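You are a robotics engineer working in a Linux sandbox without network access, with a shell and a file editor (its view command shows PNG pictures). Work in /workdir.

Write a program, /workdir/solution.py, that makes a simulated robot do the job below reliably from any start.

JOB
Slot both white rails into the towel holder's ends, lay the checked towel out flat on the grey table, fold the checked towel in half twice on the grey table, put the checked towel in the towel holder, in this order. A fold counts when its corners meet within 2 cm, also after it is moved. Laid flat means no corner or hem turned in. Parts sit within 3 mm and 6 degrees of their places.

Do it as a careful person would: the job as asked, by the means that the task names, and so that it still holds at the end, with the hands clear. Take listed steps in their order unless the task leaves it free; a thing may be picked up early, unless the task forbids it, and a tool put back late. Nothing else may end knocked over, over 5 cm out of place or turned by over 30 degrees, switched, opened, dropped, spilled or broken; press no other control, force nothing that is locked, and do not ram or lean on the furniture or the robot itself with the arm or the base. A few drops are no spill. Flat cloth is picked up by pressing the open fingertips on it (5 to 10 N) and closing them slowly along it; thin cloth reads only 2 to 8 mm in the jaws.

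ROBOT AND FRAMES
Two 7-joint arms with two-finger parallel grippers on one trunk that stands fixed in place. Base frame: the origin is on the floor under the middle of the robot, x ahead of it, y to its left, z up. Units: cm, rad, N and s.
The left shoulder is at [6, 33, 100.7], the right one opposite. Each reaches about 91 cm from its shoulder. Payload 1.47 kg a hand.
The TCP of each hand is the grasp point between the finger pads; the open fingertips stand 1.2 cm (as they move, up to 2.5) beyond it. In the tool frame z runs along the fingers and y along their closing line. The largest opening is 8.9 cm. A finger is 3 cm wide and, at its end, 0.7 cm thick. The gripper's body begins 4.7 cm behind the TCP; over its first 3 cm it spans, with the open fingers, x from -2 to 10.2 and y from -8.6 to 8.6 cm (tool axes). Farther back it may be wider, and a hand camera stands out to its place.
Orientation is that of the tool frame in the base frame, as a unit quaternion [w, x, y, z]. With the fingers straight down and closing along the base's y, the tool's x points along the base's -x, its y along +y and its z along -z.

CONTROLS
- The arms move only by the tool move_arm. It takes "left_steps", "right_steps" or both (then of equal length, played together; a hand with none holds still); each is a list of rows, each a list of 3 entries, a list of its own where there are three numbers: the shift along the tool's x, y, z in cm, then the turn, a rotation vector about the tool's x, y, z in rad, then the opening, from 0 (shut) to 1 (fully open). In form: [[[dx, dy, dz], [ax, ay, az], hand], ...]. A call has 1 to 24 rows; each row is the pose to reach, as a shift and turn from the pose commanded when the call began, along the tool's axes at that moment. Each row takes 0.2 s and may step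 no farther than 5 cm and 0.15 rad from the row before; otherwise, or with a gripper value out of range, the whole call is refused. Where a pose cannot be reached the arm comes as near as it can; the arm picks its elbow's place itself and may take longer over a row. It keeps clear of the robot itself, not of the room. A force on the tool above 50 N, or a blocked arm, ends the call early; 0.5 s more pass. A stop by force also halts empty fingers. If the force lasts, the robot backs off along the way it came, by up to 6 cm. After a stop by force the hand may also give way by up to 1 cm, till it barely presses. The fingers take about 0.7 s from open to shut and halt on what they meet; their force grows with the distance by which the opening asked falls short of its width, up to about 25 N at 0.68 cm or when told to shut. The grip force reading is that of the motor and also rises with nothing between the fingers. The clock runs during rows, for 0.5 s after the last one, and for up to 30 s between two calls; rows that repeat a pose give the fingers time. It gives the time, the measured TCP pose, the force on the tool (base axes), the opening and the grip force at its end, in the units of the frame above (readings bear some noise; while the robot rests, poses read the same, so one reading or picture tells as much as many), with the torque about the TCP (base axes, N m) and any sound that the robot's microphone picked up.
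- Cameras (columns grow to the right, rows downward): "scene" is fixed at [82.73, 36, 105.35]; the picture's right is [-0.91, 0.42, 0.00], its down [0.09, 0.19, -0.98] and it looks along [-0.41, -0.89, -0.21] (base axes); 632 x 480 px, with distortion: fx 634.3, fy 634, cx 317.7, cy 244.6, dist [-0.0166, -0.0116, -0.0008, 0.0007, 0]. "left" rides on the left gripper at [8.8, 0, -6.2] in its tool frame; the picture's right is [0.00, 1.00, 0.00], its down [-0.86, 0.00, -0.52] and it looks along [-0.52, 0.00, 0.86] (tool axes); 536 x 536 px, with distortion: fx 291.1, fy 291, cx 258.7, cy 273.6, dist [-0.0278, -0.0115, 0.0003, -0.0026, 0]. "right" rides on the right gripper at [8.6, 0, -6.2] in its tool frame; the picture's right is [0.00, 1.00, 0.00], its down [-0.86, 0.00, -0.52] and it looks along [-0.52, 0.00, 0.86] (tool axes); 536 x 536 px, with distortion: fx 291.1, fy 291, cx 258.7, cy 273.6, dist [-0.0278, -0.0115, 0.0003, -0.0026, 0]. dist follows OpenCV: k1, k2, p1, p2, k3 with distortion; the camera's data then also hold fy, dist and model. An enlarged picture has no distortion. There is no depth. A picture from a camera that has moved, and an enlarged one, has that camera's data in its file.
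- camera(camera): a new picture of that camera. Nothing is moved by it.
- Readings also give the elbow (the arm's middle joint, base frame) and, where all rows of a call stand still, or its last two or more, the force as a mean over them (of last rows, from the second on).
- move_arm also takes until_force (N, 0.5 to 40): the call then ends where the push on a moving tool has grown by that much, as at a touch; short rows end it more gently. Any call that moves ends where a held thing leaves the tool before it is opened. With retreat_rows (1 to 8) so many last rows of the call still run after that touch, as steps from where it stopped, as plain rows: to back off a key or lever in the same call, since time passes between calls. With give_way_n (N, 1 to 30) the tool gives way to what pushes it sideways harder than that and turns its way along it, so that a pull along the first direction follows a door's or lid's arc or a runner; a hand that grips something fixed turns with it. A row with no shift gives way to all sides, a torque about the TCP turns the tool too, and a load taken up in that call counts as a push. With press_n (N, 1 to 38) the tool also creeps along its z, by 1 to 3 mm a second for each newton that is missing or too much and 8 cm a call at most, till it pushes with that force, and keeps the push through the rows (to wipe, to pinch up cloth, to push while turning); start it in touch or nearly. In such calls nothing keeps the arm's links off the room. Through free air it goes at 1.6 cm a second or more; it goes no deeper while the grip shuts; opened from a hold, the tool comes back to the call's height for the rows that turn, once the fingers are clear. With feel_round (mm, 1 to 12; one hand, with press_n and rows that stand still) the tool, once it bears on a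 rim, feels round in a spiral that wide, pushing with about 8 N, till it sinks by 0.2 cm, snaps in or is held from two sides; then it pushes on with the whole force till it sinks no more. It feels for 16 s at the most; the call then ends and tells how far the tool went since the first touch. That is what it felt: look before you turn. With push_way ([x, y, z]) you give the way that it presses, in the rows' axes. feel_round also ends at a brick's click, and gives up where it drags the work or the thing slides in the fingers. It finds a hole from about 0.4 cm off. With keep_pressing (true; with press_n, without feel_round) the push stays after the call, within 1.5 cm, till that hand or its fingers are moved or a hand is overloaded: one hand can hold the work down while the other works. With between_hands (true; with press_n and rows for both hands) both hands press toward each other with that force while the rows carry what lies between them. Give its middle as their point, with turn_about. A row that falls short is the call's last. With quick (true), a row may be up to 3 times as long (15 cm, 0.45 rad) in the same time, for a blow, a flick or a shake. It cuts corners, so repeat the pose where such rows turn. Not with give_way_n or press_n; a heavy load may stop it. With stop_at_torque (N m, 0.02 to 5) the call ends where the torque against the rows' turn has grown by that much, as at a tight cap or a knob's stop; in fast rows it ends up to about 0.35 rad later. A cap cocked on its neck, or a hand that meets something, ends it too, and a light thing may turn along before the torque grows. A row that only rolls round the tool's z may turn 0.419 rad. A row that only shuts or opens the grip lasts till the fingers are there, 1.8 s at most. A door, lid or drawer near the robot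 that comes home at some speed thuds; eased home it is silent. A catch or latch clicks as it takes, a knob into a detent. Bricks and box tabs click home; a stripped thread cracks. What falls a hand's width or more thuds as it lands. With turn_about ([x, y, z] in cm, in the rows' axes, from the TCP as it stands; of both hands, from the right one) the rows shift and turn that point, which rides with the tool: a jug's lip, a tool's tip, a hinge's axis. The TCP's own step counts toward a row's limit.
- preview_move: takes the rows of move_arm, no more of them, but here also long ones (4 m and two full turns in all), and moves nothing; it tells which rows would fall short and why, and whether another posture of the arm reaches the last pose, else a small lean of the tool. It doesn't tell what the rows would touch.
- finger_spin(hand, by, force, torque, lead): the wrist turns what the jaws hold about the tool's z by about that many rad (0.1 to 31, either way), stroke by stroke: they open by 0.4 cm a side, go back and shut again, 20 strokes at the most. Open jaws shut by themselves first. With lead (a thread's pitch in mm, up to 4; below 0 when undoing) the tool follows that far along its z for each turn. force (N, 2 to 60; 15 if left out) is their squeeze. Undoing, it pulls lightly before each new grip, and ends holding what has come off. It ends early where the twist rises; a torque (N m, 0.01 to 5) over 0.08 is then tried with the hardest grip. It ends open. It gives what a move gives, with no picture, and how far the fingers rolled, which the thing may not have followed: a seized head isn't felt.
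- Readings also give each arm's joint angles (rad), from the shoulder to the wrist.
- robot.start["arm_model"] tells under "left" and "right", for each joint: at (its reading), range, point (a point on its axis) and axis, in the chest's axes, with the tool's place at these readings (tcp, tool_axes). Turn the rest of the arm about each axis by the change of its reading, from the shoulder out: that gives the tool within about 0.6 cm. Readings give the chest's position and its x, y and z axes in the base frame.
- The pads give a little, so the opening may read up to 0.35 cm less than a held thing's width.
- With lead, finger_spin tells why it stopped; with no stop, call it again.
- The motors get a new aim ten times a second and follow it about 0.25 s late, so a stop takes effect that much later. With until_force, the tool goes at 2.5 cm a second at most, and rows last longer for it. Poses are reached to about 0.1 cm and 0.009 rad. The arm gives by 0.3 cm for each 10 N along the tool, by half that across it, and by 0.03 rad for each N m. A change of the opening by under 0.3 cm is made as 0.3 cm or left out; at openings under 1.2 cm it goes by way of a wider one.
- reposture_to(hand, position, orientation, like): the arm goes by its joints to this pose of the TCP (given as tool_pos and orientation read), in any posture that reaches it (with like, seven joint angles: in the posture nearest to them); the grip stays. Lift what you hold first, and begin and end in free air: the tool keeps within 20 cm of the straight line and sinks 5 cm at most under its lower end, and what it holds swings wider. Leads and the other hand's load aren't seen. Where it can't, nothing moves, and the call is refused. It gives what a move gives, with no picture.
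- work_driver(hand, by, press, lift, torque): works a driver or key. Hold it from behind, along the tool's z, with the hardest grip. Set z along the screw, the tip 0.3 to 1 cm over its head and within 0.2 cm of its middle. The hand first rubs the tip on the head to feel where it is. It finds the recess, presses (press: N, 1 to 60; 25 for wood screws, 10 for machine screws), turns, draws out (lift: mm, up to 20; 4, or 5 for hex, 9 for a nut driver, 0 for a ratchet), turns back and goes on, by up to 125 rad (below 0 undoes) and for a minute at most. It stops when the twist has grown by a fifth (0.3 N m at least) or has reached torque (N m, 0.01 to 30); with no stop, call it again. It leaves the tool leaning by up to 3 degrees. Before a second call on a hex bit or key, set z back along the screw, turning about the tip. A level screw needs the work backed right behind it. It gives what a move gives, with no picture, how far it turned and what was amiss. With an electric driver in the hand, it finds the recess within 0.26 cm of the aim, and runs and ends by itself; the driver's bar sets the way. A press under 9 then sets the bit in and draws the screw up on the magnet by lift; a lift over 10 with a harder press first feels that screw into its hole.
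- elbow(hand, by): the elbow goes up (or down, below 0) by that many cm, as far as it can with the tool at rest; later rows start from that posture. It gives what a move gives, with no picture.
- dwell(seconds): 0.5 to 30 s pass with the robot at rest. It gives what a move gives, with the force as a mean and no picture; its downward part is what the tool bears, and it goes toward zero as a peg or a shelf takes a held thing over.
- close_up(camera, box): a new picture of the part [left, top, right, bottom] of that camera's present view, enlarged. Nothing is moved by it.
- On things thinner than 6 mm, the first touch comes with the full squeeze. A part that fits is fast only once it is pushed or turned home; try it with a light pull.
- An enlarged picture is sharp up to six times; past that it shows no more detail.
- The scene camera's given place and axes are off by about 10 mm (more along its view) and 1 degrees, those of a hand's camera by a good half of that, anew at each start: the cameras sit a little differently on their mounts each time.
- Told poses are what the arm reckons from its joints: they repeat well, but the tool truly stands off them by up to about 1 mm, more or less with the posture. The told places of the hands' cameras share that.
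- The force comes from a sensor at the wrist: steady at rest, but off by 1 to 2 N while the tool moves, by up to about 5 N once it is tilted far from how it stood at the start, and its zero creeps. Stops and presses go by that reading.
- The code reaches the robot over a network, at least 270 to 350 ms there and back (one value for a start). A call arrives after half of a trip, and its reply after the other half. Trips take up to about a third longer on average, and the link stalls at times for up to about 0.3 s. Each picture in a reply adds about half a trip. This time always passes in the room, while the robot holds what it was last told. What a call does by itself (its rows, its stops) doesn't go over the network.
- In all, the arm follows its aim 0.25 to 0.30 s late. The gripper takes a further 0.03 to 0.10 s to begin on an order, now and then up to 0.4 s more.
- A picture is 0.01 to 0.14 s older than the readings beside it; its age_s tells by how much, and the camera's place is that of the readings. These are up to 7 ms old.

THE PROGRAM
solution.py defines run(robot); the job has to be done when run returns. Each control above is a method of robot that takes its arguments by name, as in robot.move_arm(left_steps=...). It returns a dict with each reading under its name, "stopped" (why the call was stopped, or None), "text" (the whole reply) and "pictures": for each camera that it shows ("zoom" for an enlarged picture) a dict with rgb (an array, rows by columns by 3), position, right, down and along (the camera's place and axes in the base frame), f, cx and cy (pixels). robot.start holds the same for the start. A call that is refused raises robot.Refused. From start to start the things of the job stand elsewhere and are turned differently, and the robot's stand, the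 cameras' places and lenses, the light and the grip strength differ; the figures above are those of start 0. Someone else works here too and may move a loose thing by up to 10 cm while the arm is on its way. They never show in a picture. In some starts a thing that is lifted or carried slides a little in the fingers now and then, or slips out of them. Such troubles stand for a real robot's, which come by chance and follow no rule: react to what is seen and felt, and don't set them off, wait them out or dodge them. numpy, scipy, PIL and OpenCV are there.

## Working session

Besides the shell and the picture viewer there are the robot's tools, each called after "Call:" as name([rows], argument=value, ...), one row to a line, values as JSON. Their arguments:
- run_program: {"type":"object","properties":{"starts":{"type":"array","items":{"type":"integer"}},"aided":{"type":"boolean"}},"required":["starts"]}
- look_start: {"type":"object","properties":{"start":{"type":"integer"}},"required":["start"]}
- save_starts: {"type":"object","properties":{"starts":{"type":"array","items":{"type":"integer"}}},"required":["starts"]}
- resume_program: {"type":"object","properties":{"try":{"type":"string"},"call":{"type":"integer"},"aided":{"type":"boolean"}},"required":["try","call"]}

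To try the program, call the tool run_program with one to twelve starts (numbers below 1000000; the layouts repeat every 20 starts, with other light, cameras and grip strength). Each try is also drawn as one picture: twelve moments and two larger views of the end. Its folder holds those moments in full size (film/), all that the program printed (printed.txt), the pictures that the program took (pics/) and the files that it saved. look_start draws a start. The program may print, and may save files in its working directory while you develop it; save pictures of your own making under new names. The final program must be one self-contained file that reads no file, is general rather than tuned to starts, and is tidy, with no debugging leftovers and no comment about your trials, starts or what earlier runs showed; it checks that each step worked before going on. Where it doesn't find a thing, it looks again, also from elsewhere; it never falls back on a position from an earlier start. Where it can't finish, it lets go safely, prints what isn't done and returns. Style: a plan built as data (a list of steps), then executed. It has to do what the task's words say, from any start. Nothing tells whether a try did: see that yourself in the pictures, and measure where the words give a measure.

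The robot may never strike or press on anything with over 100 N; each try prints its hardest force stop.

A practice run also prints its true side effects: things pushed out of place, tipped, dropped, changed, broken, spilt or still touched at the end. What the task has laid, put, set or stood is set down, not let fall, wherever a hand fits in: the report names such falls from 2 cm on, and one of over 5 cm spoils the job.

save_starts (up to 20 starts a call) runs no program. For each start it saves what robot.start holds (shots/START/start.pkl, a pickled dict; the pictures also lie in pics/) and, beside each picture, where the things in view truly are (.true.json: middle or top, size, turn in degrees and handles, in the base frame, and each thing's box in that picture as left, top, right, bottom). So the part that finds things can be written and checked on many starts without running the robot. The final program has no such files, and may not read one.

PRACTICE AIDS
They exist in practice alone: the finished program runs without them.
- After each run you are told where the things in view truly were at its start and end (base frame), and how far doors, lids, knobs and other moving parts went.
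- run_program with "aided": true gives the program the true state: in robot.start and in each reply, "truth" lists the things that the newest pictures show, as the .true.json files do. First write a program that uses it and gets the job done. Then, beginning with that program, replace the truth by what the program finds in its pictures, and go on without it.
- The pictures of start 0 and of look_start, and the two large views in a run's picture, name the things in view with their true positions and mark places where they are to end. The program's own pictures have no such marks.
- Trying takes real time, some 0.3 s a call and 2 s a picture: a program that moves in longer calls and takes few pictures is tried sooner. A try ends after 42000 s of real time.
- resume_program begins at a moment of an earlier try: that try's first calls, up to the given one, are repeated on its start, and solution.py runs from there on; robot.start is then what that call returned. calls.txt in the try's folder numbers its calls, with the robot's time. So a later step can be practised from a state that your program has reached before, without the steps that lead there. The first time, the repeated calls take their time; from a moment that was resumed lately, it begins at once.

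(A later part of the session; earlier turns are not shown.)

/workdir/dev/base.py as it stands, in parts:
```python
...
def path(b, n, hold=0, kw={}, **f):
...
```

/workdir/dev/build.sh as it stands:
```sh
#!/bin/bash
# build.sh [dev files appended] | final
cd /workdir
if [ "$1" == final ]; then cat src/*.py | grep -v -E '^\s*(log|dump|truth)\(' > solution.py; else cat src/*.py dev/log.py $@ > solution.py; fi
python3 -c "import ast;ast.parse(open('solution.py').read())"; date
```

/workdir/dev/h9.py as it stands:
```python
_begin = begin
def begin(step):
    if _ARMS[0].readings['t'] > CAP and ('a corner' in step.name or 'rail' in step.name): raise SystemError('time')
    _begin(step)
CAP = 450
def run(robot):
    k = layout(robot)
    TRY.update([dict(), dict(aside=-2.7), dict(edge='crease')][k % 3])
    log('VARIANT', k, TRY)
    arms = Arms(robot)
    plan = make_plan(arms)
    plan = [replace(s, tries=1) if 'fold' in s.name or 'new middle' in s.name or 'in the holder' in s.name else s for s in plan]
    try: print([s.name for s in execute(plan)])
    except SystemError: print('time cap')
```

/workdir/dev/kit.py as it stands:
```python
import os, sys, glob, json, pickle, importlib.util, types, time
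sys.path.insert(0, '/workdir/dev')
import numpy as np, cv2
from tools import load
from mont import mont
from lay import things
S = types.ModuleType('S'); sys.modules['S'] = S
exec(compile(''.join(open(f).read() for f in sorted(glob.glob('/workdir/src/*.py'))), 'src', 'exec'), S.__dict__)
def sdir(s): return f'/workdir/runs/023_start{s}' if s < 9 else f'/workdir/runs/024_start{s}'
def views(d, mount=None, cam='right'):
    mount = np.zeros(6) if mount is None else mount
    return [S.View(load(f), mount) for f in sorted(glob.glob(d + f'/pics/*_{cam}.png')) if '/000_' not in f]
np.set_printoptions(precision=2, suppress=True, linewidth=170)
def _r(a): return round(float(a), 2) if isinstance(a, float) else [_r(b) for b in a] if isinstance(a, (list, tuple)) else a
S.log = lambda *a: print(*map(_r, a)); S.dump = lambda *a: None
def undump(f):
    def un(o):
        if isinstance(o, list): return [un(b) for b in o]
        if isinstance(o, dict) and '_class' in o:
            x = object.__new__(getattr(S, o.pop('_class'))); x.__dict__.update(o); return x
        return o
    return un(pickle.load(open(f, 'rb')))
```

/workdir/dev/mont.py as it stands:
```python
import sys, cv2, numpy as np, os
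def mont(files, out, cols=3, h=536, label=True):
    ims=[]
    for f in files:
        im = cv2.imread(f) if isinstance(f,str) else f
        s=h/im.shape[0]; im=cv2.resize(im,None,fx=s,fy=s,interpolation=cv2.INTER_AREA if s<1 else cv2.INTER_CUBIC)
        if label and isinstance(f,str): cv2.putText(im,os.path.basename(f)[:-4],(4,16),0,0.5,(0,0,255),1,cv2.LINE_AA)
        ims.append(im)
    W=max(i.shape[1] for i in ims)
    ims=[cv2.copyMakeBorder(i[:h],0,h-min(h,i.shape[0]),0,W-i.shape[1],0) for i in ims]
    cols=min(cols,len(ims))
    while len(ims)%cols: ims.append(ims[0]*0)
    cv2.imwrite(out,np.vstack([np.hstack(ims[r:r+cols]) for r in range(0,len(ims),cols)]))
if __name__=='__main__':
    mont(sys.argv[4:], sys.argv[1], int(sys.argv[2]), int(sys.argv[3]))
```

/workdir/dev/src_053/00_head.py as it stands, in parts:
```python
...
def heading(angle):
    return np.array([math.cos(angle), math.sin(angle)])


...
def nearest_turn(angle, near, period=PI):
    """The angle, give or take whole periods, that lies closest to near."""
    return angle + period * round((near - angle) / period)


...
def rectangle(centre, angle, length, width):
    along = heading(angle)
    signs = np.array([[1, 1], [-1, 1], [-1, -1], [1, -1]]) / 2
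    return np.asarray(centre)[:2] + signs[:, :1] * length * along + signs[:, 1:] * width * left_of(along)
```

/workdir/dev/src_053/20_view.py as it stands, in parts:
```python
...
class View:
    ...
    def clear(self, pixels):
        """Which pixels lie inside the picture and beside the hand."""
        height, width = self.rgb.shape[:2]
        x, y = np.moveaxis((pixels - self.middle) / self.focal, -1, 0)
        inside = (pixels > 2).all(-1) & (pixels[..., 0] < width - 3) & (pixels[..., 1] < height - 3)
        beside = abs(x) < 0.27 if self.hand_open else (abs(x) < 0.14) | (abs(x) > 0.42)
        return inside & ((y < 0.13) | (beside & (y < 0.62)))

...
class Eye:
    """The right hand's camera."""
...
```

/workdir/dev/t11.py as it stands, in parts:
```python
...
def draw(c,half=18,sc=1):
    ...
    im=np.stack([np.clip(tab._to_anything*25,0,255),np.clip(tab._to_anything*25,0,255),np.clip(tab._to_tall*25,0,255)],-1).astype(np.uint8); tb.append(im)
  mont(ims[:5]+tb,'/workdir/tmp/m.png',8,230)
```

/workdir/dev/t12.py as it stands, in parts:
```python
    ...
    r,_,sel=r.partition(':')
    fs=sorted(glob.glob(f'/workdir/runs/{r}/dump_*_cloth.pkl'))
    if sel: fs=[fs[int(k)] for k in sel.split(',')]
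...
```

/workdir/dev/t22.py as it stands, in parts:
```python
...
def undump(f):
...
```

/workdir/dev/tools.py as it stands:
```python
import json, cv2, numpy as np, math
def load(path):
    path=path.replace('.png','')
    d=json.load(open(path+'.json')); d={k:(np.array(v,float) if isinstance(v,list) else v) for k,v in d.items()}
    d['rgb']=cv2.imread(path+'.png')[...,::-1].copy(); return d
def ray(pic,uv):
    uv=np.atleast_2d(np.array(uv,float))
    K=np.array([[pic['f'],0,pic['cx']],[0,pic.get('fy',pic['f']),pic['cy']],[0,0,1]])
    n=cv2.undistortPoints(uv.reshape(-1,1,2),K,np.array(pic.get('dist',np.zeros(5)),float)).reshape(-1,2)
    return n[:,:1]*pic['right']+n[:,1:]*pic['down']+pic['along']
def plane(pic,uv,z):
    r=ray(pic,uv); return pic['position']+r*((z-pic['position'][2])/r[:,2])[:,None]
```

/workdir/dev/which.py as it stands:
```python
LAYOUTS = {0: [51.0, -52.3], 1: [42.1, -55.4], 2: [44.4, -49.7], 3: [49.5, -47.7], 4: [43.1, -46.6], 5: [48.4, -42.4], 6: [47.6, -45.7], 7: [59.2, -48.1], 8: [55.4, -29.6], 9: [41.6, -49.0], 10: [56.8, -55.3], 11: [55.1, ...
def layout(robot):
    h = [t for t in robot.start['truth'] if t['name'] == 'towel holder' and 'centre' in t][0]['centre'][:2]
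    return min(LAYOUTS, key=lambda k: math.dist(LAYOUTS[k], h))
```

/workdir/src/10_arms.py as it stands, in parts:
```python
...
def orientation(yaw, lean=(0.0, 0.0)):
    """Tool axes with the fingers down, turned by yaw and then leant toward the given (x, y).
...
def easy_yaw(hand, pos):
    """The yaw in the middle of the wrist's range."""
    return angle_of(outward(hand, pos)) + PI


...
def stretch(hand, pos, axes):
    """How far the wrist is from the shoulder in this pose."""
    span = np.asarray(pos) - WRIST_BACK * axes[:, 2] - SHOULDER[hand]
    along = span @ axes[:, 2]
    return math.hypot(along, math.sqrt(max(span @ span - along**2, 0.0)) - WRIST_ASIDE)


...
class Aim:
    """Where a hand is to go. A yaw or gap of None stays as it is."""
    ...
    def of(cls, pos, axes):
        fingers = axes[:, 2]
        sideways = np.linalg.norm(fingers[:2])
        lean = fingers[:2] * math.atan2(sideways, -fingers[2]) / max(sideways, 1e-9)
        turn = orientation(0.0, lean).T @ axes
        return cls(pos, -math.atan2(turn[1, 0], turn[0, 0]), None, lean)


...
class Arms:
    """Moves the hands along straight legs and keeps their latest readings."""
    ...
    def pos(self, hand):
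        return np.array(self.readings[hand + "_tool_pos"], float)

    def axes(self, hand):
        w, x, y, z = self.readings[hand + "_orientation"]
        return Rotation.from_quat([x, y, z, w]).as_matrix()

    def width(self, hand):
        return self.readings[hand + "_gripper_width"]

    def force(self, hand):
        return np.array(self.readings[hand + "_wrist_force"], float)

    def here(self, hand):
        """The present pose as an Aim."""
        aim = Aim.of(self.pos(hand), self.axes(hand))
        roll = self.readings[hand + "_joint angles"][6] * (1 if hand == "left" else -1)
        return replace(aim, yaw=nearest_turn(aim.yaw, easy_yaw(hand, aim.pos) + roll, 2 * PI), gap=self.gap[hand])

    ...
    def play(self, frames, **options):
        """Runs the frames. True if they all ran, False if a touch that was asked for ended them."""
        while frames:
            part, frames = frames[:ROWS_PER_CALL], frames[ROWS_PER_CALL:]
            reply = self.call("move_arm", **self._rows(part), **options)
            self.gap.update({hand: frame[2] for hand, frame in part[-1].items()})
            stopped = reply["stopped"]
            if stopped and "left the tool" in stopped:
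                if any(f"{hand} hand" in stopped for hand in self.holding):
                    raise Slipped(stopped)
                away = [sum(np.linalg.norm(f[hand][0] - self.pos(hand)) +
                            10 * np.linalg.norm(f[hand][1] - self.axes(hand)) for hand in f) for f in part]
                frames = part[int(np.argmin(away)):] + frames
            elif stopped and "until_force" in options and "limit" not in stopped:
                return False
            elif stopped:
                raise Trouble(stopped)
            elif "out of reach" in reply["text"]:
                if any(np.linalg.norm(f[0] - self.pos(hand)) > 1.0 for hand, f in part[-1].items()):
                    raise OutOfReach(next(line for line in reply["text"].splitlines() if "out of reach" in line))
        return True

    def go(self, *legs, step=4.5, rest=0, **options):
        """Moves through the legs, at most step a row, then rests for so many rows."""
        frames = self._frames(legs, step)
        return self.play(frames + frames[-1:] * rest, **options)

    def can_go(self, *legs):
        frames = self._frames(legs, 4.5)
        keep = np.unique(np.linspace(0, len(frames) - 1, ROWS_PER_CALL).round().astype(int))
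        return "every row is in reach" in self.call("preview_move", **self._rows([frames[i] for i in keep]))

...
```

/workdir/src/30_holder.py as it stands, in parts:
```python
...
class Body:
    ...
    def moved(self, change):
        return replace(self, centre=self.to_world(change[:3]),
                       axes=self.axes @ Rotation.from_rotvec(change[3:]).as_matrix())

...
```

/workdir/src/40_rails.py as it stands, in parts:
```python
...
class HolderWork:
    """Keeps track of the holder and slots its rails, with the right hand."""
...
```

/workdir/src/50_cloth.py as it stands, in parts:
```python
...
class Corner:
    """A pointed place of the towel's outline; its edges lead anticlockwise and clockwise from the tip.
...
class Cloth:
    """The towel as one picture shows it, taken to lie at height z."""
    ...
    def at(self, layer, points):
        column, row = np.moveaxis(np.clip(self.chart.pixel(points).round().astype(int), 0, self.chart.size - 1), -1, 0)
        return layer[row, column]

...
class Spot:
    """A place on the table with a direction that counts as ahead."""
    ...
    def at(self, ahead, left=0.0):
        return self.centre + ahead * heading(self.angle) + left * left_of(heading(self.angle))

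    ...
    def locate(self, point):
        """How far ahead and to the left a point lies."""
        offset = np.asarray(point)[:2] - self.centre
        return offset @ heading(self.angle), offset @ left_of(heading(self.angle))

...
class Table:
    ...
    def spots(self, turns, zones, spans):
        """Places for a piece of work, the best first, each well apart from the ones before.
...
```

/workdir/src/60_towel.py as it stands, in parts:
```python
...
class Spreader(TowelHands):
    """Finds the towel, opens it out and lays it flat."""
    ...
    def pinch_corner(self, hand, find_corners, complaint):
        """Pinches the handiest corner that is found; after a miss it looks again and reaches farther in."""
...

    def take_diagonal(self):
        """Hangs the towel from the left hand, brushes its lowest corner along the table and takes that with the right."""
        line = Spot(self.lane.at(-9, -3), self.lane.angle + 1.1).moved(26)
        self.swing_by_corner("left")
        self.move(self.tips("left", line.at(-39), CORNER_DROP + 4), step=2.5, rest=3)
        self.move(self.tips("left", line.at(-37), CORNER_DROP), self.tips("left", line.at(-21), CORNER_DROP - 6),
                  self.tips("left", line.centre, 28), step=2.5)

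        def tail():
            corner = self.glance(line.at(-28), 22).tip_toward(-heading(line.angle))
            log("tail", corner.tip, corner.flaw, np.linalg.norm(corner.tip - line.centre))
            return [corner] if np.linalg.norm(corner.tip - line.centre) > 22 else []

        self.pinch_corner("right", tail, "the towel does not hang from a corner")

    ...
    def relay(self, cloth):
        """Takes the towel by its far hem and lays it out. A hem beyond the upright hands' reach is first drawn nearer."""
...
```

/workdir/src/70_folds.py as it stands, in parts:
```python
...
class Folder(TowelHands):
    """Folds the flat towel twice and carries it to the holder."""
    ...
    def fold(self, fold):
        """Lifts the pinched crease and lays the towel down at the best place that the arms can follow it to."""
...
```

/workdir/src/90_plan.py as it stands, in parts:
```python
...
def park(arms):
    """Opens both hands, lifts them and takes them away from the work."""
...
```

```bash
cd /workdir/dev; cat > mock.py <<'E'
"""Kinematics-only dry run of the towel steps: python3 mock.py RUN..."""
from kit import *
from scipy.spatial.transform import Rotation as R
from dataclasses import replace
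import math
S.truth=lambda *a:None; S.keep=lambda *a:None
V='-v' in sys.argv
if not V: S.log=lambda *a:None
class Robot:
    class Refused(Exception): pass
    def __init__(s):
        s.p={'left':np.array([28.,38,108]),'right':np.array([21.,-66,108])}; s.a={h:S.orientation(math.pi) for h in s.p}; s.w={h:8.89 for h in s.p}; s.t=0; s.span=50; s.notes=[]
        s.start=s.reply()
    def reply(s,stopped=None):
        r=dict(t=s.t,stopped=stopped,text='')
        for h in s.p:
            x,y,z,w=R.from_matrix(s.a[h]).as_quat(); aim=S.Aim.of(s.p[h],s.a[h])
            roll=S.nearest_turn(aim.yaw-S.easy_yaw(h,s.p[h]),0,2*math.pi)*(1 if h=='left' else -1)
            r.update({h+'_tool_pos':s.p[h].tolist(),h+'_orientation':[w,x,y,z],h+'_gripper_width':max(s.w[h],.5),h+'_wrist_force':[0,0,0],h+'_joint angles':[0]*6+[roll]})
        return r
    def move_arm(s,quick=False,**k):
        p0={h:s.p[h].copy() for h in s.p}; a0=dict(s.a); n=max(len(k.get(h+'_steps',[])) for h in s.p); assert n<=24
        for i in range(n):
            for h in s.p:
                if h+'_steps' not in k: continue
                d,r,g=k[h+'_steps'][i]; p=p0[h]+a0[h]@d; a=a0[h]@R.from_rotvec(r).as_matrix(); m=3 if quick else 1
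                assert np.linalg.norm(p-s.p[h])<=5*m and R.from_matrix(a.T@s.a[h]).magnitude()<=.15*m,('row',i,h,p-s.p[h],R.from_matrix(a.T@s.a[h]).magnitude())
                s.p[h],s.a[h],s.w[h]=p,a,g*8.89
                if S.stretch(h,p,a)>64.9: s.notes.append(f'{h} stretched {p.round()}')
                tw=abs(S.nearest_turn(S.Aim.of(p,a).yaw-S.easy_yaw(h,p),0,2*math.pi))
                if tw>2.5: s.notes.append(f'{h} twist {tw:.1f}')
            s.t+=.2
            if 'until_force' in k and 'left_steps' in k and np.linalg.norm(s.p['left']-s.p['right'])>s.span: return s.reply('force')
        s.t+=.9
        return s.reply()
    def dwell(s,seconds): s.t+=seconds; return s.reply()
    def preview_move(s,**k): return {'every row is in reach':1}
    def reposture_to(s,**k): return s.reply()
class Fake:
    def __init__(s,spot,l,w): s.spot=spot; s.c=S.rectangle(spot.centre,spot.angle,l,w); s.centre=spot.centre; s.l=l
    def quadrangle(s): return s.c,0
    def hem_toward(s,way): return s.spot.moved(s.l/2)
    def gap_to(s,p): return 0
def un(o):
    if isinstance(o,list): return [un(b) for b in o]
    if isinstance(o,dict) and '_class' in o:
        x=object.__new__(getattr(S,o['_class'])); x.__dict__.update({k:un(v) for k,v in o.items() if k!='_class'}); return x
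    return o
def corner(p,a): return S.Corner(p,np.array([S.heading(a-math.pi/4),S.heading(a+math.pi/4)]),.3)
for run in [a for a in sys.argv[1:] if a[0]!='-']:
    st=pickle.load(open(sorted(glob.glob(f'/workdir/runs/{run}/state_*'))[-1],'rb'))
    if st[2]['table'] is None: continue
    rb=Robot(); arms=S.Arms(rb); eye=S.Eye(arms); work=S.HolderWork(arms,eye); sp=S.Spreader(arms,eye); fo=S.Folder(arms,sp,work)
    work.holder=sp.holder=un(st[1]['holder']); sp.table=un(st[2]['table']); sp.lane=lane=next(sp.table.spots(*S.LANE))
    print(run,'lane',lane.centre,round(math.degrees(lane.angle)),'edge',sp.table.edge)
    def do(name,f):
        t=rb.t; f()
        if rb.notes or V: print('  ',name,round(rb.t-t),sorted(set(rb.notes))[:3]); rb.notes.clear()
    do('corner',lambda:sp.pinch_corner('left',lambda:[corner(lane.at(5,8),-2.5)],''))
    sp.glance=lambda p,h:types.SimpleNamespace(tip_toward=lambda w:corner(p-[0,3],1.2),corners=lambda:[corner(p+[-2,5],3.1)])
    do('diagonal',sp.take_diagonal)
    old=sp.lay_flaps
    def lf(s): old(s); rb.span=26
    sp.lay_flaps=lf
    do('hem',sp.take_hem); do('back',sp.lay_back)
    do('relay far',lambda:sp.relay(Fake(lane.moved(8),46.5,33.2)))
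    do('relay',lambda:sp.relay(Fake(lane.moved(-6),46.5,33.2))); print('   lies at',np.round(lane.locate(sp.where),1),end='')
    sp.cloth=Fake(S.Spot(sp.where,lane.angle),46.5,33.2); arms.go(S.PARKED)
    do('pinch1',fo.pinch_single); do('fold1',lambda:fo.fold(S.FIRST_FOLD)); print('  L1',fo.landing.centre,round(math.degrees(fo.landing.angle)),end='')
    sp.cloth=Fake(S.Spot(fo.landing.centre,fo.landing.angle+math.pi/2),33.2,23.2); arms.go(S.PARKED)
    do('pinch2',fo.pinch_double); do('fold2',lambda:fo.fold(S.SECOND_FOLD)); print('  L2',fo.landing.centre,round(math.degrees(fo.landing.angle)))
    sp.cloth=Fake(S.Spot(fo.landing.centre,fo.landing.angle+math.pi/2),23.2,16.6); arms.go(S.PARKED)
    do('scoop',fo.take_packet); do('stow',fo.stow); arms.holding={'left'}; do('put',sp.put_down); do('park',lambda:S.park(arms))
E
python3 mock.py -v 056_start164 2>&1 | grep -v -E "moved|^pinch" | cut -c1-220; python3 mock.py $(cd ../runs; ls -d 056_* 053_start14[58] 053_start15[258]) 2>&1 | cut -c1-200
```

```text
spot [52.   -3.59] 8.0 0.01 [7.0, 3.5] [70. 72.]
056_start164 lane [52.   -3.59] 8 edge 19.5
grip left 0.84 [53.68  2.  ] 3.0 3.93
   corner 9 []
tail [ 42.85 -12.71] 0.3 30.85
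grip right 0.82 [42.76 -8.27] 3.56 3.93
   diagonal 27 []
taut 50.04 [0. 0. 0.] [0. 0. 0.]
flaps [[array([2.7, 8.2]), 0.3]]
grip right 0.9 [43.57  5.97] 3.89 3.14
taut 26.52 [0. 0. 0.] [0. 0. 0.]
   hem 33 []
   back 22 []
relay [82.95  0.76] 0.14 {'left': 1.7, 'right': 1.7} 6.69
slid [['left', array([63.58, 13.08, 74.1 ]), array([0., 0., 0.]), array([0., 0.])], ['right', array([ 67.73, -16.43,  74.1 ]), array([0., 0., 0.]), array([0., 0.])]]
   relay far 15 []
relay [69.08 -1.19] 0.14 {'left': 1.7, 'right': 1.7} -7.22
slid [['left', array([70.25, 13.82, 74.1 ]), array([0., 0., 0.]), array([0., 0.])], ['right', array([ 74.35, -15.3 ,  74.1 ]), array([0., 0., 0.]), array([-0., -0.])]]
   relay 40 []
   lies at [ 1.5 -0. ]crease [53.49 -3.38] 8.0 skew 0.0
   pinch1 10 []
spot [51.   -7.59] 40.0 0.0 [8.63, 3.0, 12.35] [63. 42. 32. 28. 55. 78.]
spot [53.   -8.59] 32.0 0.05 [7.07, 2.06, 13.09] [66. 43. 35. 30. 61. 78.]
spot [50.   -6.59] 48.0 0.05 [10.12, 4.53, 13.89] [60. 42. 30. 28. 50. 78.]
spot [52.   -4.59] 32.0 0.15 [10.69, 5.59, 9.34] [63. 44. 38. 28. 59. 79.]
spot [52.   -8.59] 24.0 0.2 [6.5, 2.0, 14.08] [67. 42. 38. 29. 64. 76.]
spot [48.   -4.59] 56.0 0.2 [8.0, 7.28, 15.26] [56. 42. 28. 28. 44. 78.]
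spot [52.   -9.59] 52.0 0.31 [8.63, 2.55, 16.12] [63. 43. 29. 32. 51. 79.]
spot [52.   -4.59] 24.0 0.33 [10.31, 5.7, 10.11] [65. 44. 41. 29. 63. 77.]
spot [51.   -0.59] 28.0 0.34 [9.19, 9.19, 5.85] [61. 46. 42. 27. 59. 78.]
spot [51.   -3.59] 40.0 0.42 [12.0, 6.8, 8.73] [61. 44. 35. 27. 54. 79.]
spot [50.   -2.59] 48.0 0.77 [10.5, 8.38, 10.55] [58. 44. 33. 27. 49. 80.]
spot [54.   -9.59] 44.0 0.86 [7.91, 2.24, 13.95] [66. 44. 32. 32. 56. 80.]
landing [51.   -7.59] 40.0 0.6
   fold1 19 []
  L1 [51.   -7.59] 40crease [51.   -7.59] -50.0 skew 0.0
   pinch2 19 []
spot [56.   -2.59] -8.0 0.0 [18.97, 18.82, 11.1] [77. 71. 50. 46. 48.]
spot [59.    2.41] -4.0 0.0 [13.09, 14.22, 5.0] [77. 76. 50. 51. 51.]
spot [58.   -1.59] 0.0 0.06 [16.38, 17.85, 8.86] [76. 75. 50. 49. 50.]
spot [57.    1.41] -12.0 0.07 [16.28, 15.3, 7.43] [77. 71. 50. 49. 49.]
spot [56.   -6.59] -4.0 0.09 [14.71, 13.73, 14.32] [77. 71. 52. 45. 48.]
spot [55.   -1.59] -16.0 0.09 [19.53, 18.67, 10.59] [77. 67. 50. 45. 47.]
spot [59.    6.41] -12.0 0.16 [11.05, 10.05, 2.06] [78. 75. 50. 53. 52.]
spot [56.   -4.59] 4.0 0.37 [16.14, 13.24, 12.09] [74. 73. 50. 46. 48.]
spot [56.    2.41] -20.0 0.44 [15.04, 14.12, 6.08] [77. 68. 49. 49. 49.]
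spot [60.   -4.59] 4.0 0.47 [17.24, 14.32, 11.18] [78. 77. 53. 50. 52.]
spot [59.    2.41] 4.0 0.53 [11.54, 14.64, 4.61] [75. 78. 49. 52. 51.]
spot [54.   -1.59] -24.0 0.71 [18.34, 18.12, 10.3] [78. 64. 50. 45. 47.]
landing [56.   -2.59] -8.0 0.75
   fold2 17 []
  L2 [56.   -2.59] -8
stow ways [[4.52, 1.57, -0.28], [8.64, 1.57, 2.87], [12.43, -1.57, -0.28], [15.9, -1.57, 2.87]]
scoop [ 54.95 -10.09  74.72] 0.5
   scoop 12 []
stow force [0. 0. 0.]
   stow 23 []
   put 30 []
   park 7 []
053_start148 lane [61.   4.5] -12 edge 34.0
   lies at [-13.   0.]  L1 [53.  12.5] 20  L2 [59.   7.5] -12
053_start152 lane [56.    1.72] 0 edge 29.0
   lies at [1.5 0. ]  L1 [50.    3.72] 28  L2 [59.    1.72] -4
053_start155 lane [ 54.   -10.51] 0 edge 24.0
   lies at [1.5 0. ]  L1 [ 51.   -11.51] 36  L2 [56.   -4.51] -8
053_start158 lane [54.   -7.82] -4 edge 24.0
   lies at [0.5 0. ]  L1 [51.   -7.82] 40  L2 [55.   -3.82] -8
056_start160 lane [ 59.   -11.21] 4 edge 29.0
   lies at [-12.5  -0. ]  L1 [ 51.   -13.21] 28  L2 [ 56.   -11.21] 0
056_start162 lane [ 55.   -11.74] -12 edge 24.0
   lies at [-13.5   0. ]  L1 [49.   -7.74] 56  L2 [ 56.   -11.74] -4
056_start163 lane [ 51.   -10.56] 4 edge 19.0
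   lies at [ 1.5 -0. ]  L1 [49.   -9.56] 12  L2 [ 56.   -10.56] 0
056_start164 lane [52.   -3.59] 8 edge 19.5
   lies at [ 1.5 -0. ]  L1 [51.   -7.59] 40  L2 [56.   -2.59] -8
056_start166 lane [58.   -8.68] -12 edge 19.0
   lies at [-14.   0.]  L1 [60.   -2.68] 20  L2 [57.   -8.68] 0
056_start167 lane [ 58.   -11.37] 0 edge 34.0
   lies at [-13.   0.]  L1 [55.   -6.37] 24  L2 [56.   -3.37] -8
056_start168 lane [61.    4.35] -12 edge 34.0
   lies at [-13.   0.]  L1 [53.   12.35] 20  L2 [59.    7.35] -12
056_start169 lane [52.   -8.14] -4 edge 19.0
   lies at [1.5 0. ]  L1 [ 56.   -12.14] 56  L2 [56.   -7.14] 0
056_start171 lane [ 58.   -21.62] 4 edge 29.0
   lies at [-15.   0.]  L1 [ 52.   -12.62] 36  L2 [ 55.   -13.62] 0
056_start173 lane [ 43.   -25.42] 0 edge 19.0
   lies at [2.5 0. ]  L1 [ 44.   -22.42] 0   fold2 20 ['left twist 2.5']
  L2 [ 54.   -25.42] 0
056_start177 lane [56.   -8.36] 0 edge 19.0
   lies at [0.5 0. ]  L1 [54.   -3.36] 24  L2 [56.   -8.36] 0
```

```bash
cd /workdir; sed -i 's/lane.moved(-6),46.5/lane.moved(sp.farthest(12.5,73)-29),46.5/' dev/mock.py; cd dev; python3 mock.py -v 056_start168 056_start171 2>&1 | grep -E "^slid|^relay|lies" | cut -c1-220; cd ..; sed -i 's/^CAP = .*/CAP = 480/' dev/h9.py; bash dev/build.sh dev/which.py dev/h9.py; python3 dev/undef.py
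```

```text
relay [91.57 -2.14] -0.21 {'left': 1.7, 'right': 1.7} 16.42
slid [['left', array([67.12, 18.29, 74.1 ]), array([0., 0., 0.]), array([-0.,  0.])], ['right', array([ 60.92, -10.86,  74.1 ]), array([0., 0., 0.]), array([-0.,  0.])]]
relay [68.09  2.85] -0.21 {'left': 1.7, 'right': 1.7} -7.57
slid [['left', array([82.79, 14.75, 75.05]), array([0., 0., 0.]), array([ 0.33, -0.07])], ['right', array([ 76.68, -14.01,  75.05]), array([0., 0., 0.]), array([ 0.33, -0.07])]]
   lies at [0.2 0. ]crease [61.15  4.32] -12.0 skew 0.0
relay [ 89.17 -19.44] 0.07 {'left': 1.7, 'right': 1.7} 16.24
slid [['left', array([60.24, -6.52, 74.1 ]), array([0., 0., 0.]), array([-0., -0.])], ['right', array([ 62.32, -36.25,  74.1 ]), array([0., 0., 0.]), array([-0.,  0.])]]
relay [ 60.24 -21.46] 0.07 {'left': 1.7, 'right': 1.7} -7.23
slid [['left', array([76.08, -5.62, 75.44]), array([0., 0., 0.]), array([0.49, 0.03])], ['right', array([ 78.13, -34.94,  75.44]), array([0., 0., 0.]), array([0.49, 0.03])]]
   lies at [0.1 0. ]crease [ 58.15 -21.6 ] 4.0 skew 0.0
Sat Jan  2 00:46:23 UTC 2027
undefined set()
unused {'restore'}
unknown attrs set()
```

Call:
run_program(starts=[180,182,183,185,186,187,188,190,192,193,195,199], aided=true)

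```text
start 180: the program ran to its end; ended at 789 s after 274 calls; force stops 0; side effects: none; picture: runs/057_start180/film.png
truly, at the start (base frame, cm): towel holder middle [51.0, -52.2, 76.5], turned -93.0 degrees; white rail middle [51.2, -48.6, 76.9], turned -3.0 degrees; white rail middle [50.8, -55.8, 76.9], turned -3.0 degrees; checked towel middle [56.0, -15.1, 76.3], its own corners [[46.2, -16.8, 74.1], [52.9, -24.6, 74.9], [69.2, -6.7, 74.1], [50.2, -18.6, 78.7]], 18% lying open; grey table top [68.5, -28.0, 74.0], turned 90.0 degrees; towel holder top [51.0, -52.2, 74.8], turned -93.0 degrees
truly, at the end (base frame, cm): towel holder middle [51.1, -52.3, 76.5], turned -93.0 degrees; white rail middle [66.6, -53.1, 76.9], turned -93.0 degrees; white rail middle [35.5, -51.3, 76.9], turned -93.0 degrees; checked towel middle [61.9, -12.0, 74.2], its own corners [[79.4, 4.5, 74.2], [80.8, -27.8, 74.2], [39.5, -28.5, 74.1], [39.4, 4.8, 74.4]], 84% lying open; grey table top [68.5, -28.0, 74.0], turned 90.0 degrees; towel holder top [51.1, -52.3, 74.8], turned -93.0 degrees
Could not lay the towel flat: the towel's far hem does not lie open.
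Could not lay the towel flat: the towel does not come to lie flat.
time cap

start 182: the program ran to its end; ended at 485 s after 182 calls; force stops 0; side effects: none; picture: runs/057_start182/film.png
truly, at the start (base frame, cm): towel holder middle [44.4, -49.7, 76.5], turned 161.0 degrees; white rail middle [47.8, -50.8, 76.9], turned -109.0 degrees; white rail middle [40.9, -48.6, 76.9], turned -109.0 degrees; checked towel middle [51.0, -15.1, 76.3], its own corners [[41.2, -16.8, 74.1], [47.9, -24.6, 74.9], [64.2, -6.7, 74.1], [45.2, -18.6, 78.7]], 18% lying open; grey table top [63.5, -28.0, 74.0], turned 90.0 degrees; towel holder top [44.4, -49.7, 74.8], turned 161.0 degrees
truly, at the end (base frame, cm): towel holder middle [44.4, -49.7, 76.5], turned 161.0 degrees; white rail middle [49.5, -35.0, 76.9], turned -19.0 degrees; white rail middle [39.5, -64.5, 76.9], turned -19.0 degrees; checked towel middle [39.6, -5.7, 74.9], its own corners [[30.0, -26.1, 74.1], [50.8, -19.7, 74.4], [39.7, 17.3, 74.5], [45.9, -2.5, 74.1]], 37% lying open; grey table top [63.5, -28.0, 74.0], turned 90.0 degrees; towel holder top [44.4, -49.7, 74.8], turned 161.0 degrees; laundry tub middle [73.4, 18.7, 78.2], turned -100.0 degrees
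Could not slot the second rail: stopped in row 6 (right hand): the held thing left the tool; the commanded pose is now the measured one.
Could not lay the towel flat: the towel's far hem does not lie open.
Could not take it by a hem: no corner lies next to the held one.
time cap

start 183: the program ran to its end; ended at 908 s after 319 calls; force stops 0; side effects: none; picture: runs/057_start183/film.png
truly, at the start (base frame, cm): towel holder middle [49.5, -47.7, 76.5], turned 12.0 degrees; white rail middle [46.0, -48.4, 76.9], turned 102.0 degrees; white rail middle [53.0, -46.9, 76.9], turned 102.0 degrees; checked towel middle [46.0, -10.1, 76.3], its own corners [[36.2, -11.8, 74.1], [42.9, -19.6, 74.9], [59.2, -1.7, 74.1], [40.2, -13.6, 78.7]], 18% lying open; grey table top [58.5, -23.0, 74.0], turned 90.0 degrees; towel holder top [49.5, -47.7, 74.8], turned 12.0 degrees; laundry tub middle [49.3, 24.9, 78.2], turned -104.0 degrees
truly, at the end (base frame, cm): towel holder middle [49.1, -47.9, 76.5], turned 12.0 degrees; white rail middle [52.4, -63.2, 76.9], turned -168.0 degrees; white rail middle [45.9, -32.7, 76.9], turned -168.0 degrees; checked towel middle [55.2, -8.5, 74.4], its own corners [[30.8, -22.8, 74.1], [35.5, 9.9, 75.3], [73.4, 6.2, 74.2], [74.7, -25.3, 74.4]], 86% lying open; grey table top [58.5, -23.0, 74.0], turned 90.0 degrees; towel holder top [49.1, -47.9, 74.8], turned 12.0 degrees; laundry tub middle [49.3, 24.9, 78.2], turned -104.0 degrees
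Could not slot the first rail: stopped in row 6 (right hand): the held thing left the tool; the commanded pose is now the measured one.
Could not slot the first rail: stopped in row 6 (right hand): the held thing left the tool; the commanded pose is now the measured one.
Could not slot the second rail: stopped in row 10 (right hand): the held thing left the tool; the commanded pose is now the measured one.
Could not take it by a hem: no corner lies next to the held one.
Could not lay the towel flat: the towel's far hem does not lie open.
time cap

start 185: the program ran to its end; ended at 589 s after 207 calls; force stops 0; side effects: none; picture: runs/057_start185/film.png
truly, at the start (base frame, cm): towel holder middle [48.4, -42.5, 76.5], turned 83.0 degrees; white rail middle [47.9, -46.0, 76.9], turned 173.0 degrees; white rail middle [48.8, -38.9, 76.9], turned 173.0 degrees; checked towel middle [56.0, -10.2, 76.3], its own corners [[46.2, -11.8, 74.1], [52.9, -19.6, 74.9], [69.2, -1.7, 74.1], [50.2, -13.6, 78.7]], 18% lying open; grey table top [68.5, -23.0, 74.0], turned 90.0 degrees; towel holder top [48.4, -42.5, 74.8], turned 83.0 degrees; laundry tub middle [70.9, 23.9, 78.2], turned -114.0 degrees
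truly, at the end (base frame, cm): towel holder middle [48.4, -42.5, 76.5], turned 83.0 degrees; white rail middle [33.0, -40.6, 76.9], turned 83.0 degrees; white rail middle [63.9, -44.3, 76.9], turned 83.0 degrees; checked towel middle [62.2, -10.9, 74.3], its own corners [[77.5, -29.7, 74.1], [85.3, 0.1, 74.1], [43.1, 9.7, 74.1], [37.1, -23.2, 74.1]], 87% lying open; grey table top [68.5, -23.0, 74.0], turned 90.0 degrees; towel holder top [48.4, -42.5, 74.8], turned 83.0 degrees
Could not lay the towel flat: the towel does not come to lie flat.
time cap

start 186: the program ran to its end; ended at 606 s after 215 calls; force stops 0; side effects: none; picture: runs/057_start186/film.png
truly, at the start (base frame, cm): towel holder middle [47.7, -45.7, 76.5], turned 161.0 degrees; white rail middle [51.1, -46.8, 76.9], turned -109.0 degrees; white rail middle [44.3, -44.5, 76.9], turned -109.0 degrees; checked towel middle [46.0, -10.1, 76.3], its own corners [[36.2, -11.8, 74.1], [42.9, -19.6, 74.9], [59.2, -1.7, 74.1], [40.2, -13.6, 78.7]], 18% lying open; grey table top [58.5, -23.0, 74.0], turned 90.0 degrees; towel holder top [47.7, -45.7, 74.8], turned 161.0 degrees
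truly, at the end (base frame, cm): towel holder middle [47.7, -45.7, 76.5], turned 161.0 degrees; white rail middle [42.7, -60.4, 76.9], turned 161.0 degrees; white rail middle [52.8, -31.0, 76.9], turned 161.0 degrees; checked towel middle [39.0, -5.8, 74.7], its own corners [[31.5, -19.6, 74.1], [32.2, 10.3, 74.2], [61.0, 7.3, 74.1], [53.1, -23.1, 75.2]], 64% lying open; grey table top [58.5, -23.0, 74.0], turned 90.0 degrees; towel holder top [47.7, -45.7, 74.8], turned 161.0 degrees; laundry tub middle [58.3, 28.5, 78.2], turned -64.0 degrees
Could not lay the towel flat: the towel's far hem does not lie open.
Could not take it by a hem: right hand out of reach, approached as far as the arm can: row 5 (row 5: the arm would meet the other arm; short by 0.6 cm and 0.0 rad).
Could not lay the towel flat: the towel's far hem does not lie open.
time cap

start 187: the program ran to its end; ended at 577 s after 206 calls; force stops 0; side effects: none; picture: runs/057_start187/film.png
truly, at the start (base frame, cm): towel holder middle [59.2, -48.1, 76.5], turned -143.0 degrees; white rail middle [62.0, -45.9, 76.9], turned -53.0 degrees; white rail middle [56.3, -50.3, 76.9], turned -53.0 degrees; checked towel middle [61.0, -10.2, 76.3], its own corners [[51.2, -11.8, 74.1], [57.9, -19.6, 74.9], [74.2, -1.7, 74.1], [55.2, -13.6, 78.7]], 18% lying open; grey table top [73.5, -23.0, 74.0], turned 90.0 degrees; towel holder top [59.2, -48.1, 74.8], turned -143.0 degrees
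truly, at the end (base frame, cm): towel holder middle [59.2, -48.1, 76.5], turned -143.0 degrees; white rail middle [49.9, -35.7, 76.9], turned 37.0 degrees; white rail middle [68.6, -60.5, 76.9], turned 37.0 degrees; checked towel middle [42.0, -11.9, 73.8], its own corners [[60.6, -0.7, 74.3], [61.8, -26.7, 74.6], [39.0, -24.5, 74.2], [37.3, 2.7, 74.3]], 58% lying open; grey table top [73.5, -23.0, 74.0], turned 90.0 degrees; towel holder top [59.2, -48.1, 74.8], turned -143.0 degrees
Could not slot the second rail: stopped in row 18 (right hand): the held thing left the tool; the commanded pose is now the measured one.
Could not take the opposite corner: the towel's corner cannot be pinched.
Could not take it by a hem: no corner lies next to the held one.
Could not lay the towel flat: the towel's far hem does not lie open.
time cap

start 188: the program ran to its end; ended at 495 s after 168 calls; force stops 0; side effects: none; picture: runs/057_start188/film.png
truly, at the start (base frame, cm): towel holder middle [55.4, -29.6, 76.5], turned -128.0 degrees; white rail middle [57.6, -26.7, 76.9], turned -38.0 degrees; white rail middle [53.2, -32.4, 76.9], turned -38.0 degrees; checked towel middle [61.0, -0.1, 76.3], its own corners [[51.2, -1.8, 74.1], [57.9, -9.6, 74.9], [74.2, 8.3, 74.1], [55.2, -3.6, 78.7]], 18% lying open; grey table top [73.5, -13.0, 74.0], turned 90.0 degrees; towel holder top [55.4, -29.6, 74.8], turned -128.0 degrees; teal t-shirt middle [75.6, -71.8, 77.6], its own corners (two of the hem, then the upper outer ends) [[77.0, -80.0, 74.6], [75.2, -73.1, 74.5], [86.0, -67.1, 74.5], [68.2, -77.4, 74.5]], the middle of its top edge [78.1, -64.0, 75.0], 19% lying open
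truly, at the end (base frame, cm): towel holder middle [55.4, -29.6, 76.5], turned -127.0 degrees; white rail middle [43.0, -20.2, 76.9], turned 53.0 degrees; white rail middle [67.7, -39.0, 76.9], turned 53.0 degrees; checked towel middle [80.8, -0.3, 76.0], its own corners [[80.8, 2.8, 77.2], [78.7, -4.8, 75.3], [68.1, 7.6, 74.2], [72.8, 5.7, 76.8]], 18% lying open; grey table top [73.5, -13.0, 74.0], turned 90.0 degrees; towel holder top [55.4, -29.6, 74.8], turned -127.0 degrees; laundry tub middle [87.6, 36.0, 78.2], turned -78.0 degrees
Could not lay the towel flat: stopped in row 3 (right hand): the held thing left the tool; the commanded pose is now the measured one.
Could not take the opposite corner: the towel does not hang from a corner.
Could not take the opposite corner: the towel does not hang from a corner.
time cap

start 190: the program ran to its end; ended at 839 s after 281 calls; force stops 0; side effects: none; picture: runs/057_start190/film.png
truly, at the start (base frame, cm): towel holder middle [56.8, -55.3, 76.5], turned -102.0 degrees; white rail middle [57.5, -51.8, 76.9], turned -12.0 degrees; white rail middle [56.0, -58.8, 76.9], turned -12.0 degrees; checked towel middle [51.0, -20.1, 76.3], its own corners [[41.2, -21.8, 74.1], [47.9, -29.6, 74.9], [64.2, -11.7, 74.1], [45.2, -23.6, 78.7]], 18% lying open; grey table top [63.5, -33.0, 74.0], turned 90.0 degrees; towel holder top [56.8, -55.3, 74.8], turned -102.0 degrees
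truly, at the end (base frame, cm): towel holder middle [56.8, -55.3, 76.5], turned -102.0 degrees; white rail middle [72.0, -58.4, 76.9], turned -102.0 degrees; white rail middle [41.6, -52.1, 76.9], turned -102.0 degrees; checked towel middle [57.9, -15.2, 74.3], its own corners [[76.8, -0.3, 74.1], [77.7, -33.6, 74.1], [32.8, -28.4, 74.1], [41.5, 3.1, 74.1]], 87% lying open; grey table top [63.5, -33.0, 74.0], turned 90.0 degrees; towel holder top [56.8, -55.3, 74.8], turned -102.0 degrees
Could not lay the towel flat: the towel's far hem does not lie open.
Could not lay the towel flat: the towel does not come to lie flat.
time cap

start 192: the program ran to its end; ended at 536 s after 190 calls; force stops 0; side effects: none; picture: runs/057_start192/film.png
truly, at the start (base frame, cm): towel holder middle [48.4, -33.4, 76.5], turned 101.0 degrees; white rail middle [49.1, -36.9, 76.9], turned -169.0 degrees; white rail middle [47.8, -29.8, 76.9], turned -169.0 degrees; checked towel middle [56.0, -0.1, 76.3], its own corners [[46.2, -1.8, 74.1], [52.9, -9.6, 74.9], [69.2, 8.3, 74.1], [50.2, -3.6, 78.7]], 18% lying open; grey table top [68.5, -13.0, 74.0], turned 90.0 degrees; towel holder top [48.4, -33.4, 74.8], turned 101.0 degrees
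truly, at the end (base frame, cm): towel holder middle [48.5, -33.4, 76.5], turned 101.0 degrees; white rail middle [33.2, -36.3, 76.9], turned 101.0 degrees; white rail middle [63.7, -30.5, 76.9], turned 101.0 degrees; checked towel middle [64.4, -0.6, 74.4], its own corners [[72.2, -14.6, 74.1], [82.8, 15.4, 74.1], [40.8, 12.9, 74.1], [45.7, -20.3, 74.1]], 76% lying open; grey table top [68.5, -13.0, 74.0], turned 90.0 degrees; towel holder top [48.5, -33.4, 74.8], turned 101.0 degrees
Could not slot the first rail: stopped in row 5 (right hand): the held thing left the tool; the commanded pose is now the measured one.
Could not slot the second rail: the rail lay too near the holder's wall.
Could not lay the towel flat: the towel's far hem does not lie open.
time cap

start 193: the program ran to its end; ended at 554 s after 193 calls; force stops 0; side effects: none; picture: runs/057_start193/film.png
truly, at the start (base frame, cm): towel holder middle [47.0, -60.3, 76.5], turned 171.0 degrees; white rail middle [50.5, -60.9, 76.9], turned -99.0 degrees; white rail middle [43.4, -59.7, 76.9], turned -99.0 degrees; checked towel middle [46.0, -25.2, 76.3], its own corners [[36.2, -26.8, 74.1], [42.9, -34.6, 74.9], [59.2, -16.7, 74.1], [40.2, -28.6, 78.7]], 18% lying open; grey table top [58.5, -38.0, 74.0], turned 90.0 degrees; towel holder top [47.0, -60.3, 74.8], turned 171.0 degrees; laundry tub middle [54.3, 8.7, 78.2], turned -79.0 degrees
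truly, at the end (base frame, cm): towel holder middle [47.0, -60.3, 76.5], turned 170.0 degrees; white rail middle [49.6, -45.0, 76.9], turned -10.0 degrees; white rail middle [44.4, -75.7, 76.9], turned -10.0 degrees; checked towel middle [33.0, -23.9, 75.0], its own corners [[26.8, -46.1, 74.1], [32.6, -38.1, 74.2], [42.6, -13.1, 74.2], [47.7, -11.8, 74.1]], 33% lying open; grey table top [58.5, -38.0, 74.0], turned 90.0 degrees; towel holder top [47.0, -60.3, 74.8], turned 170.0 degrees; laundry tub middle [54.3, 8.7, 78.2], turned -79.0 degrees
Could not take the opposite corner: the towel's corner cannot be pinched.
Could not take it by a hem: right hand out of reach, approached as far as the arm can: row 6 (row 6: the arm would meet the robot's body; short by 2.3 cm and 0.0 rad).
Could not take it by a hem: right hand out of reach, approached as far as the arm can: row 6 (row 6: the arm would meet the robot's body; short by 1.9 cm and 0.0 rad).
Could not take it by a hem: right hand out of reach, approached as far as the arm can: row 6 (row 6: the arm would meet the robot's body; short by 1.9 cm and 0.0 rad).
time cap

start 195: the program ran to its end; ended at 744 s after 246 calls; force stops 0; side effects: none; picture: runs/057_start195/film.png
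truly, at the start (base frame, cm): towel holder middle [56.2, -51.6, 76.5], turned -74.0 degrees; white rail middle [55.2, -48.2, 76.9], turned 16.0 degrees; white rail middle [57.2, -55.1, 76.9], turned 16.0 degrees; checked towel middle [51.0, -10.2, 76.3], its own corners [[41.2, -11.8, 74.1], [47.9, -19.6, 74.9], [64.2, -1.7, 74.1], [45.2, -13.6, 78.7]], 18% lying open; grey table top [63.5, -23.0, 74.0], turned 90.0 degrees; towel holder top [56.2, -51.6, 74.8], turned -74.0 degrees
truly, at the end (base frame, cm): towel holder middle [56.2, -51.6, 76.5], turned -74.0 degrees; white rail middle [71.2, -47.4, 76.9], turned -74.0 degrees; white rail middle [41.3, -55.9, 76.9], turned -74.0 degrees; checked towel middle [56.5, -9.2, 74.4], its own corners [[37.3, 8.8, 74.1], [35.7, -24.4, 74.1], [74.8, -26.1, 74.1], [71.7, 6.6, 74.3]], 77% lying open; grey table top [63.5, -23.0, 74.0], turned 90.0 degrees; towel holder top [56.2, -51.6, 74.8], turned -74.0 degrees
Could not take the opposite corner: the towel's corner cannot be pinched.
Could not lay the towel flat: the towel does not come to lie flat.
time cap

start 199: the program ran to its end; ended at 611 s after 205 calls; force stops 0; side effects: none; picture: runs/057_start199/film.png
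truly, at the start (base frame, cm): towel holder middle [47.1, -39.7, 76.5], turned -130.0 degrees; white rail middle [49.5, -36.9, 76.9], turned -40.0 degrees; white rail middle [44.8, -42.4, 76.9], turned -40.0 degrees; checked towel middle [51.0, -5.1, 76.3], its own corners [[41.2, -6.8, 74.1], [47.9, -14.6, 74.9], [64.2, 3.3, 74.1], [45.2, -8.6, 78.7]], 18% lying open; grey table top [63.5, -18.0, 74.0], turned 90.0 degrees; towel holder top [47.1, -39.7, 74.8], turned -130.0 degrees
truly, at the end (base frame, cm): towel holder middle [47.0, -39.6, 76.5], turned -130.0 degrees; white rail middle [35.1, -29.6, 76.9], turned 50.0 degrees; white rail middle [58.9, -49.6, 76.9], turned 50.0 degrees; checked towel middle [58.3, 2.7, 74.3], its own corners [[72.6, -16.8, 74.1], [76.6, 15.0, 74.1], [39.7, 22.4, 74.1], [34.9, -10.3, 74.4]], 79% lying open; grey table top [63.5, -18.0, 74.0], turned 90.0 degrees; towel holder top [47.0, -39.6, 74.8], turned -130.0 degrees; laundry tub middle [58.5, 35.0, 78.2], turned -79.0 degrees
Could not lay the towel flat: stopped in row 8 (right hand): the held thing left the tool; the commanded pose is now the measured one.
Could not lay the towel flat: the towel's far hem does not lie open.
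time cap
```

```bash
cd /workdir; cat > dev/t27.py <<'E'
# whole-towel views only (one per observe) with area > given
from t11 import *
ims=[]
least=float(sys.argv[1])
for r in sys.argv[2:]:
    for f in sorted(glob.glob(f'/workdir/runs/{r}/dump_*_cloth.pkl')):
        v,near=undump(f)
        try: c=S.Cloth(v,near)
        except Exception as e: continue
        if not c.whole or c.area<least: continue
        im=draw(c,27)[::-1,::-1].copy()
        cv2.putText(im,r[-3:]+' '+os.path.basename(f)[5:7],(4,24),0,.9,(0,0,255),2); ims.append(im)
mont(ims,'/workdir/tmp/m.png',8,240)
E
cd dev; python3 t27.py 700 $(cd ../runs; ls -d 057_*)
```

```text
(no output)
```

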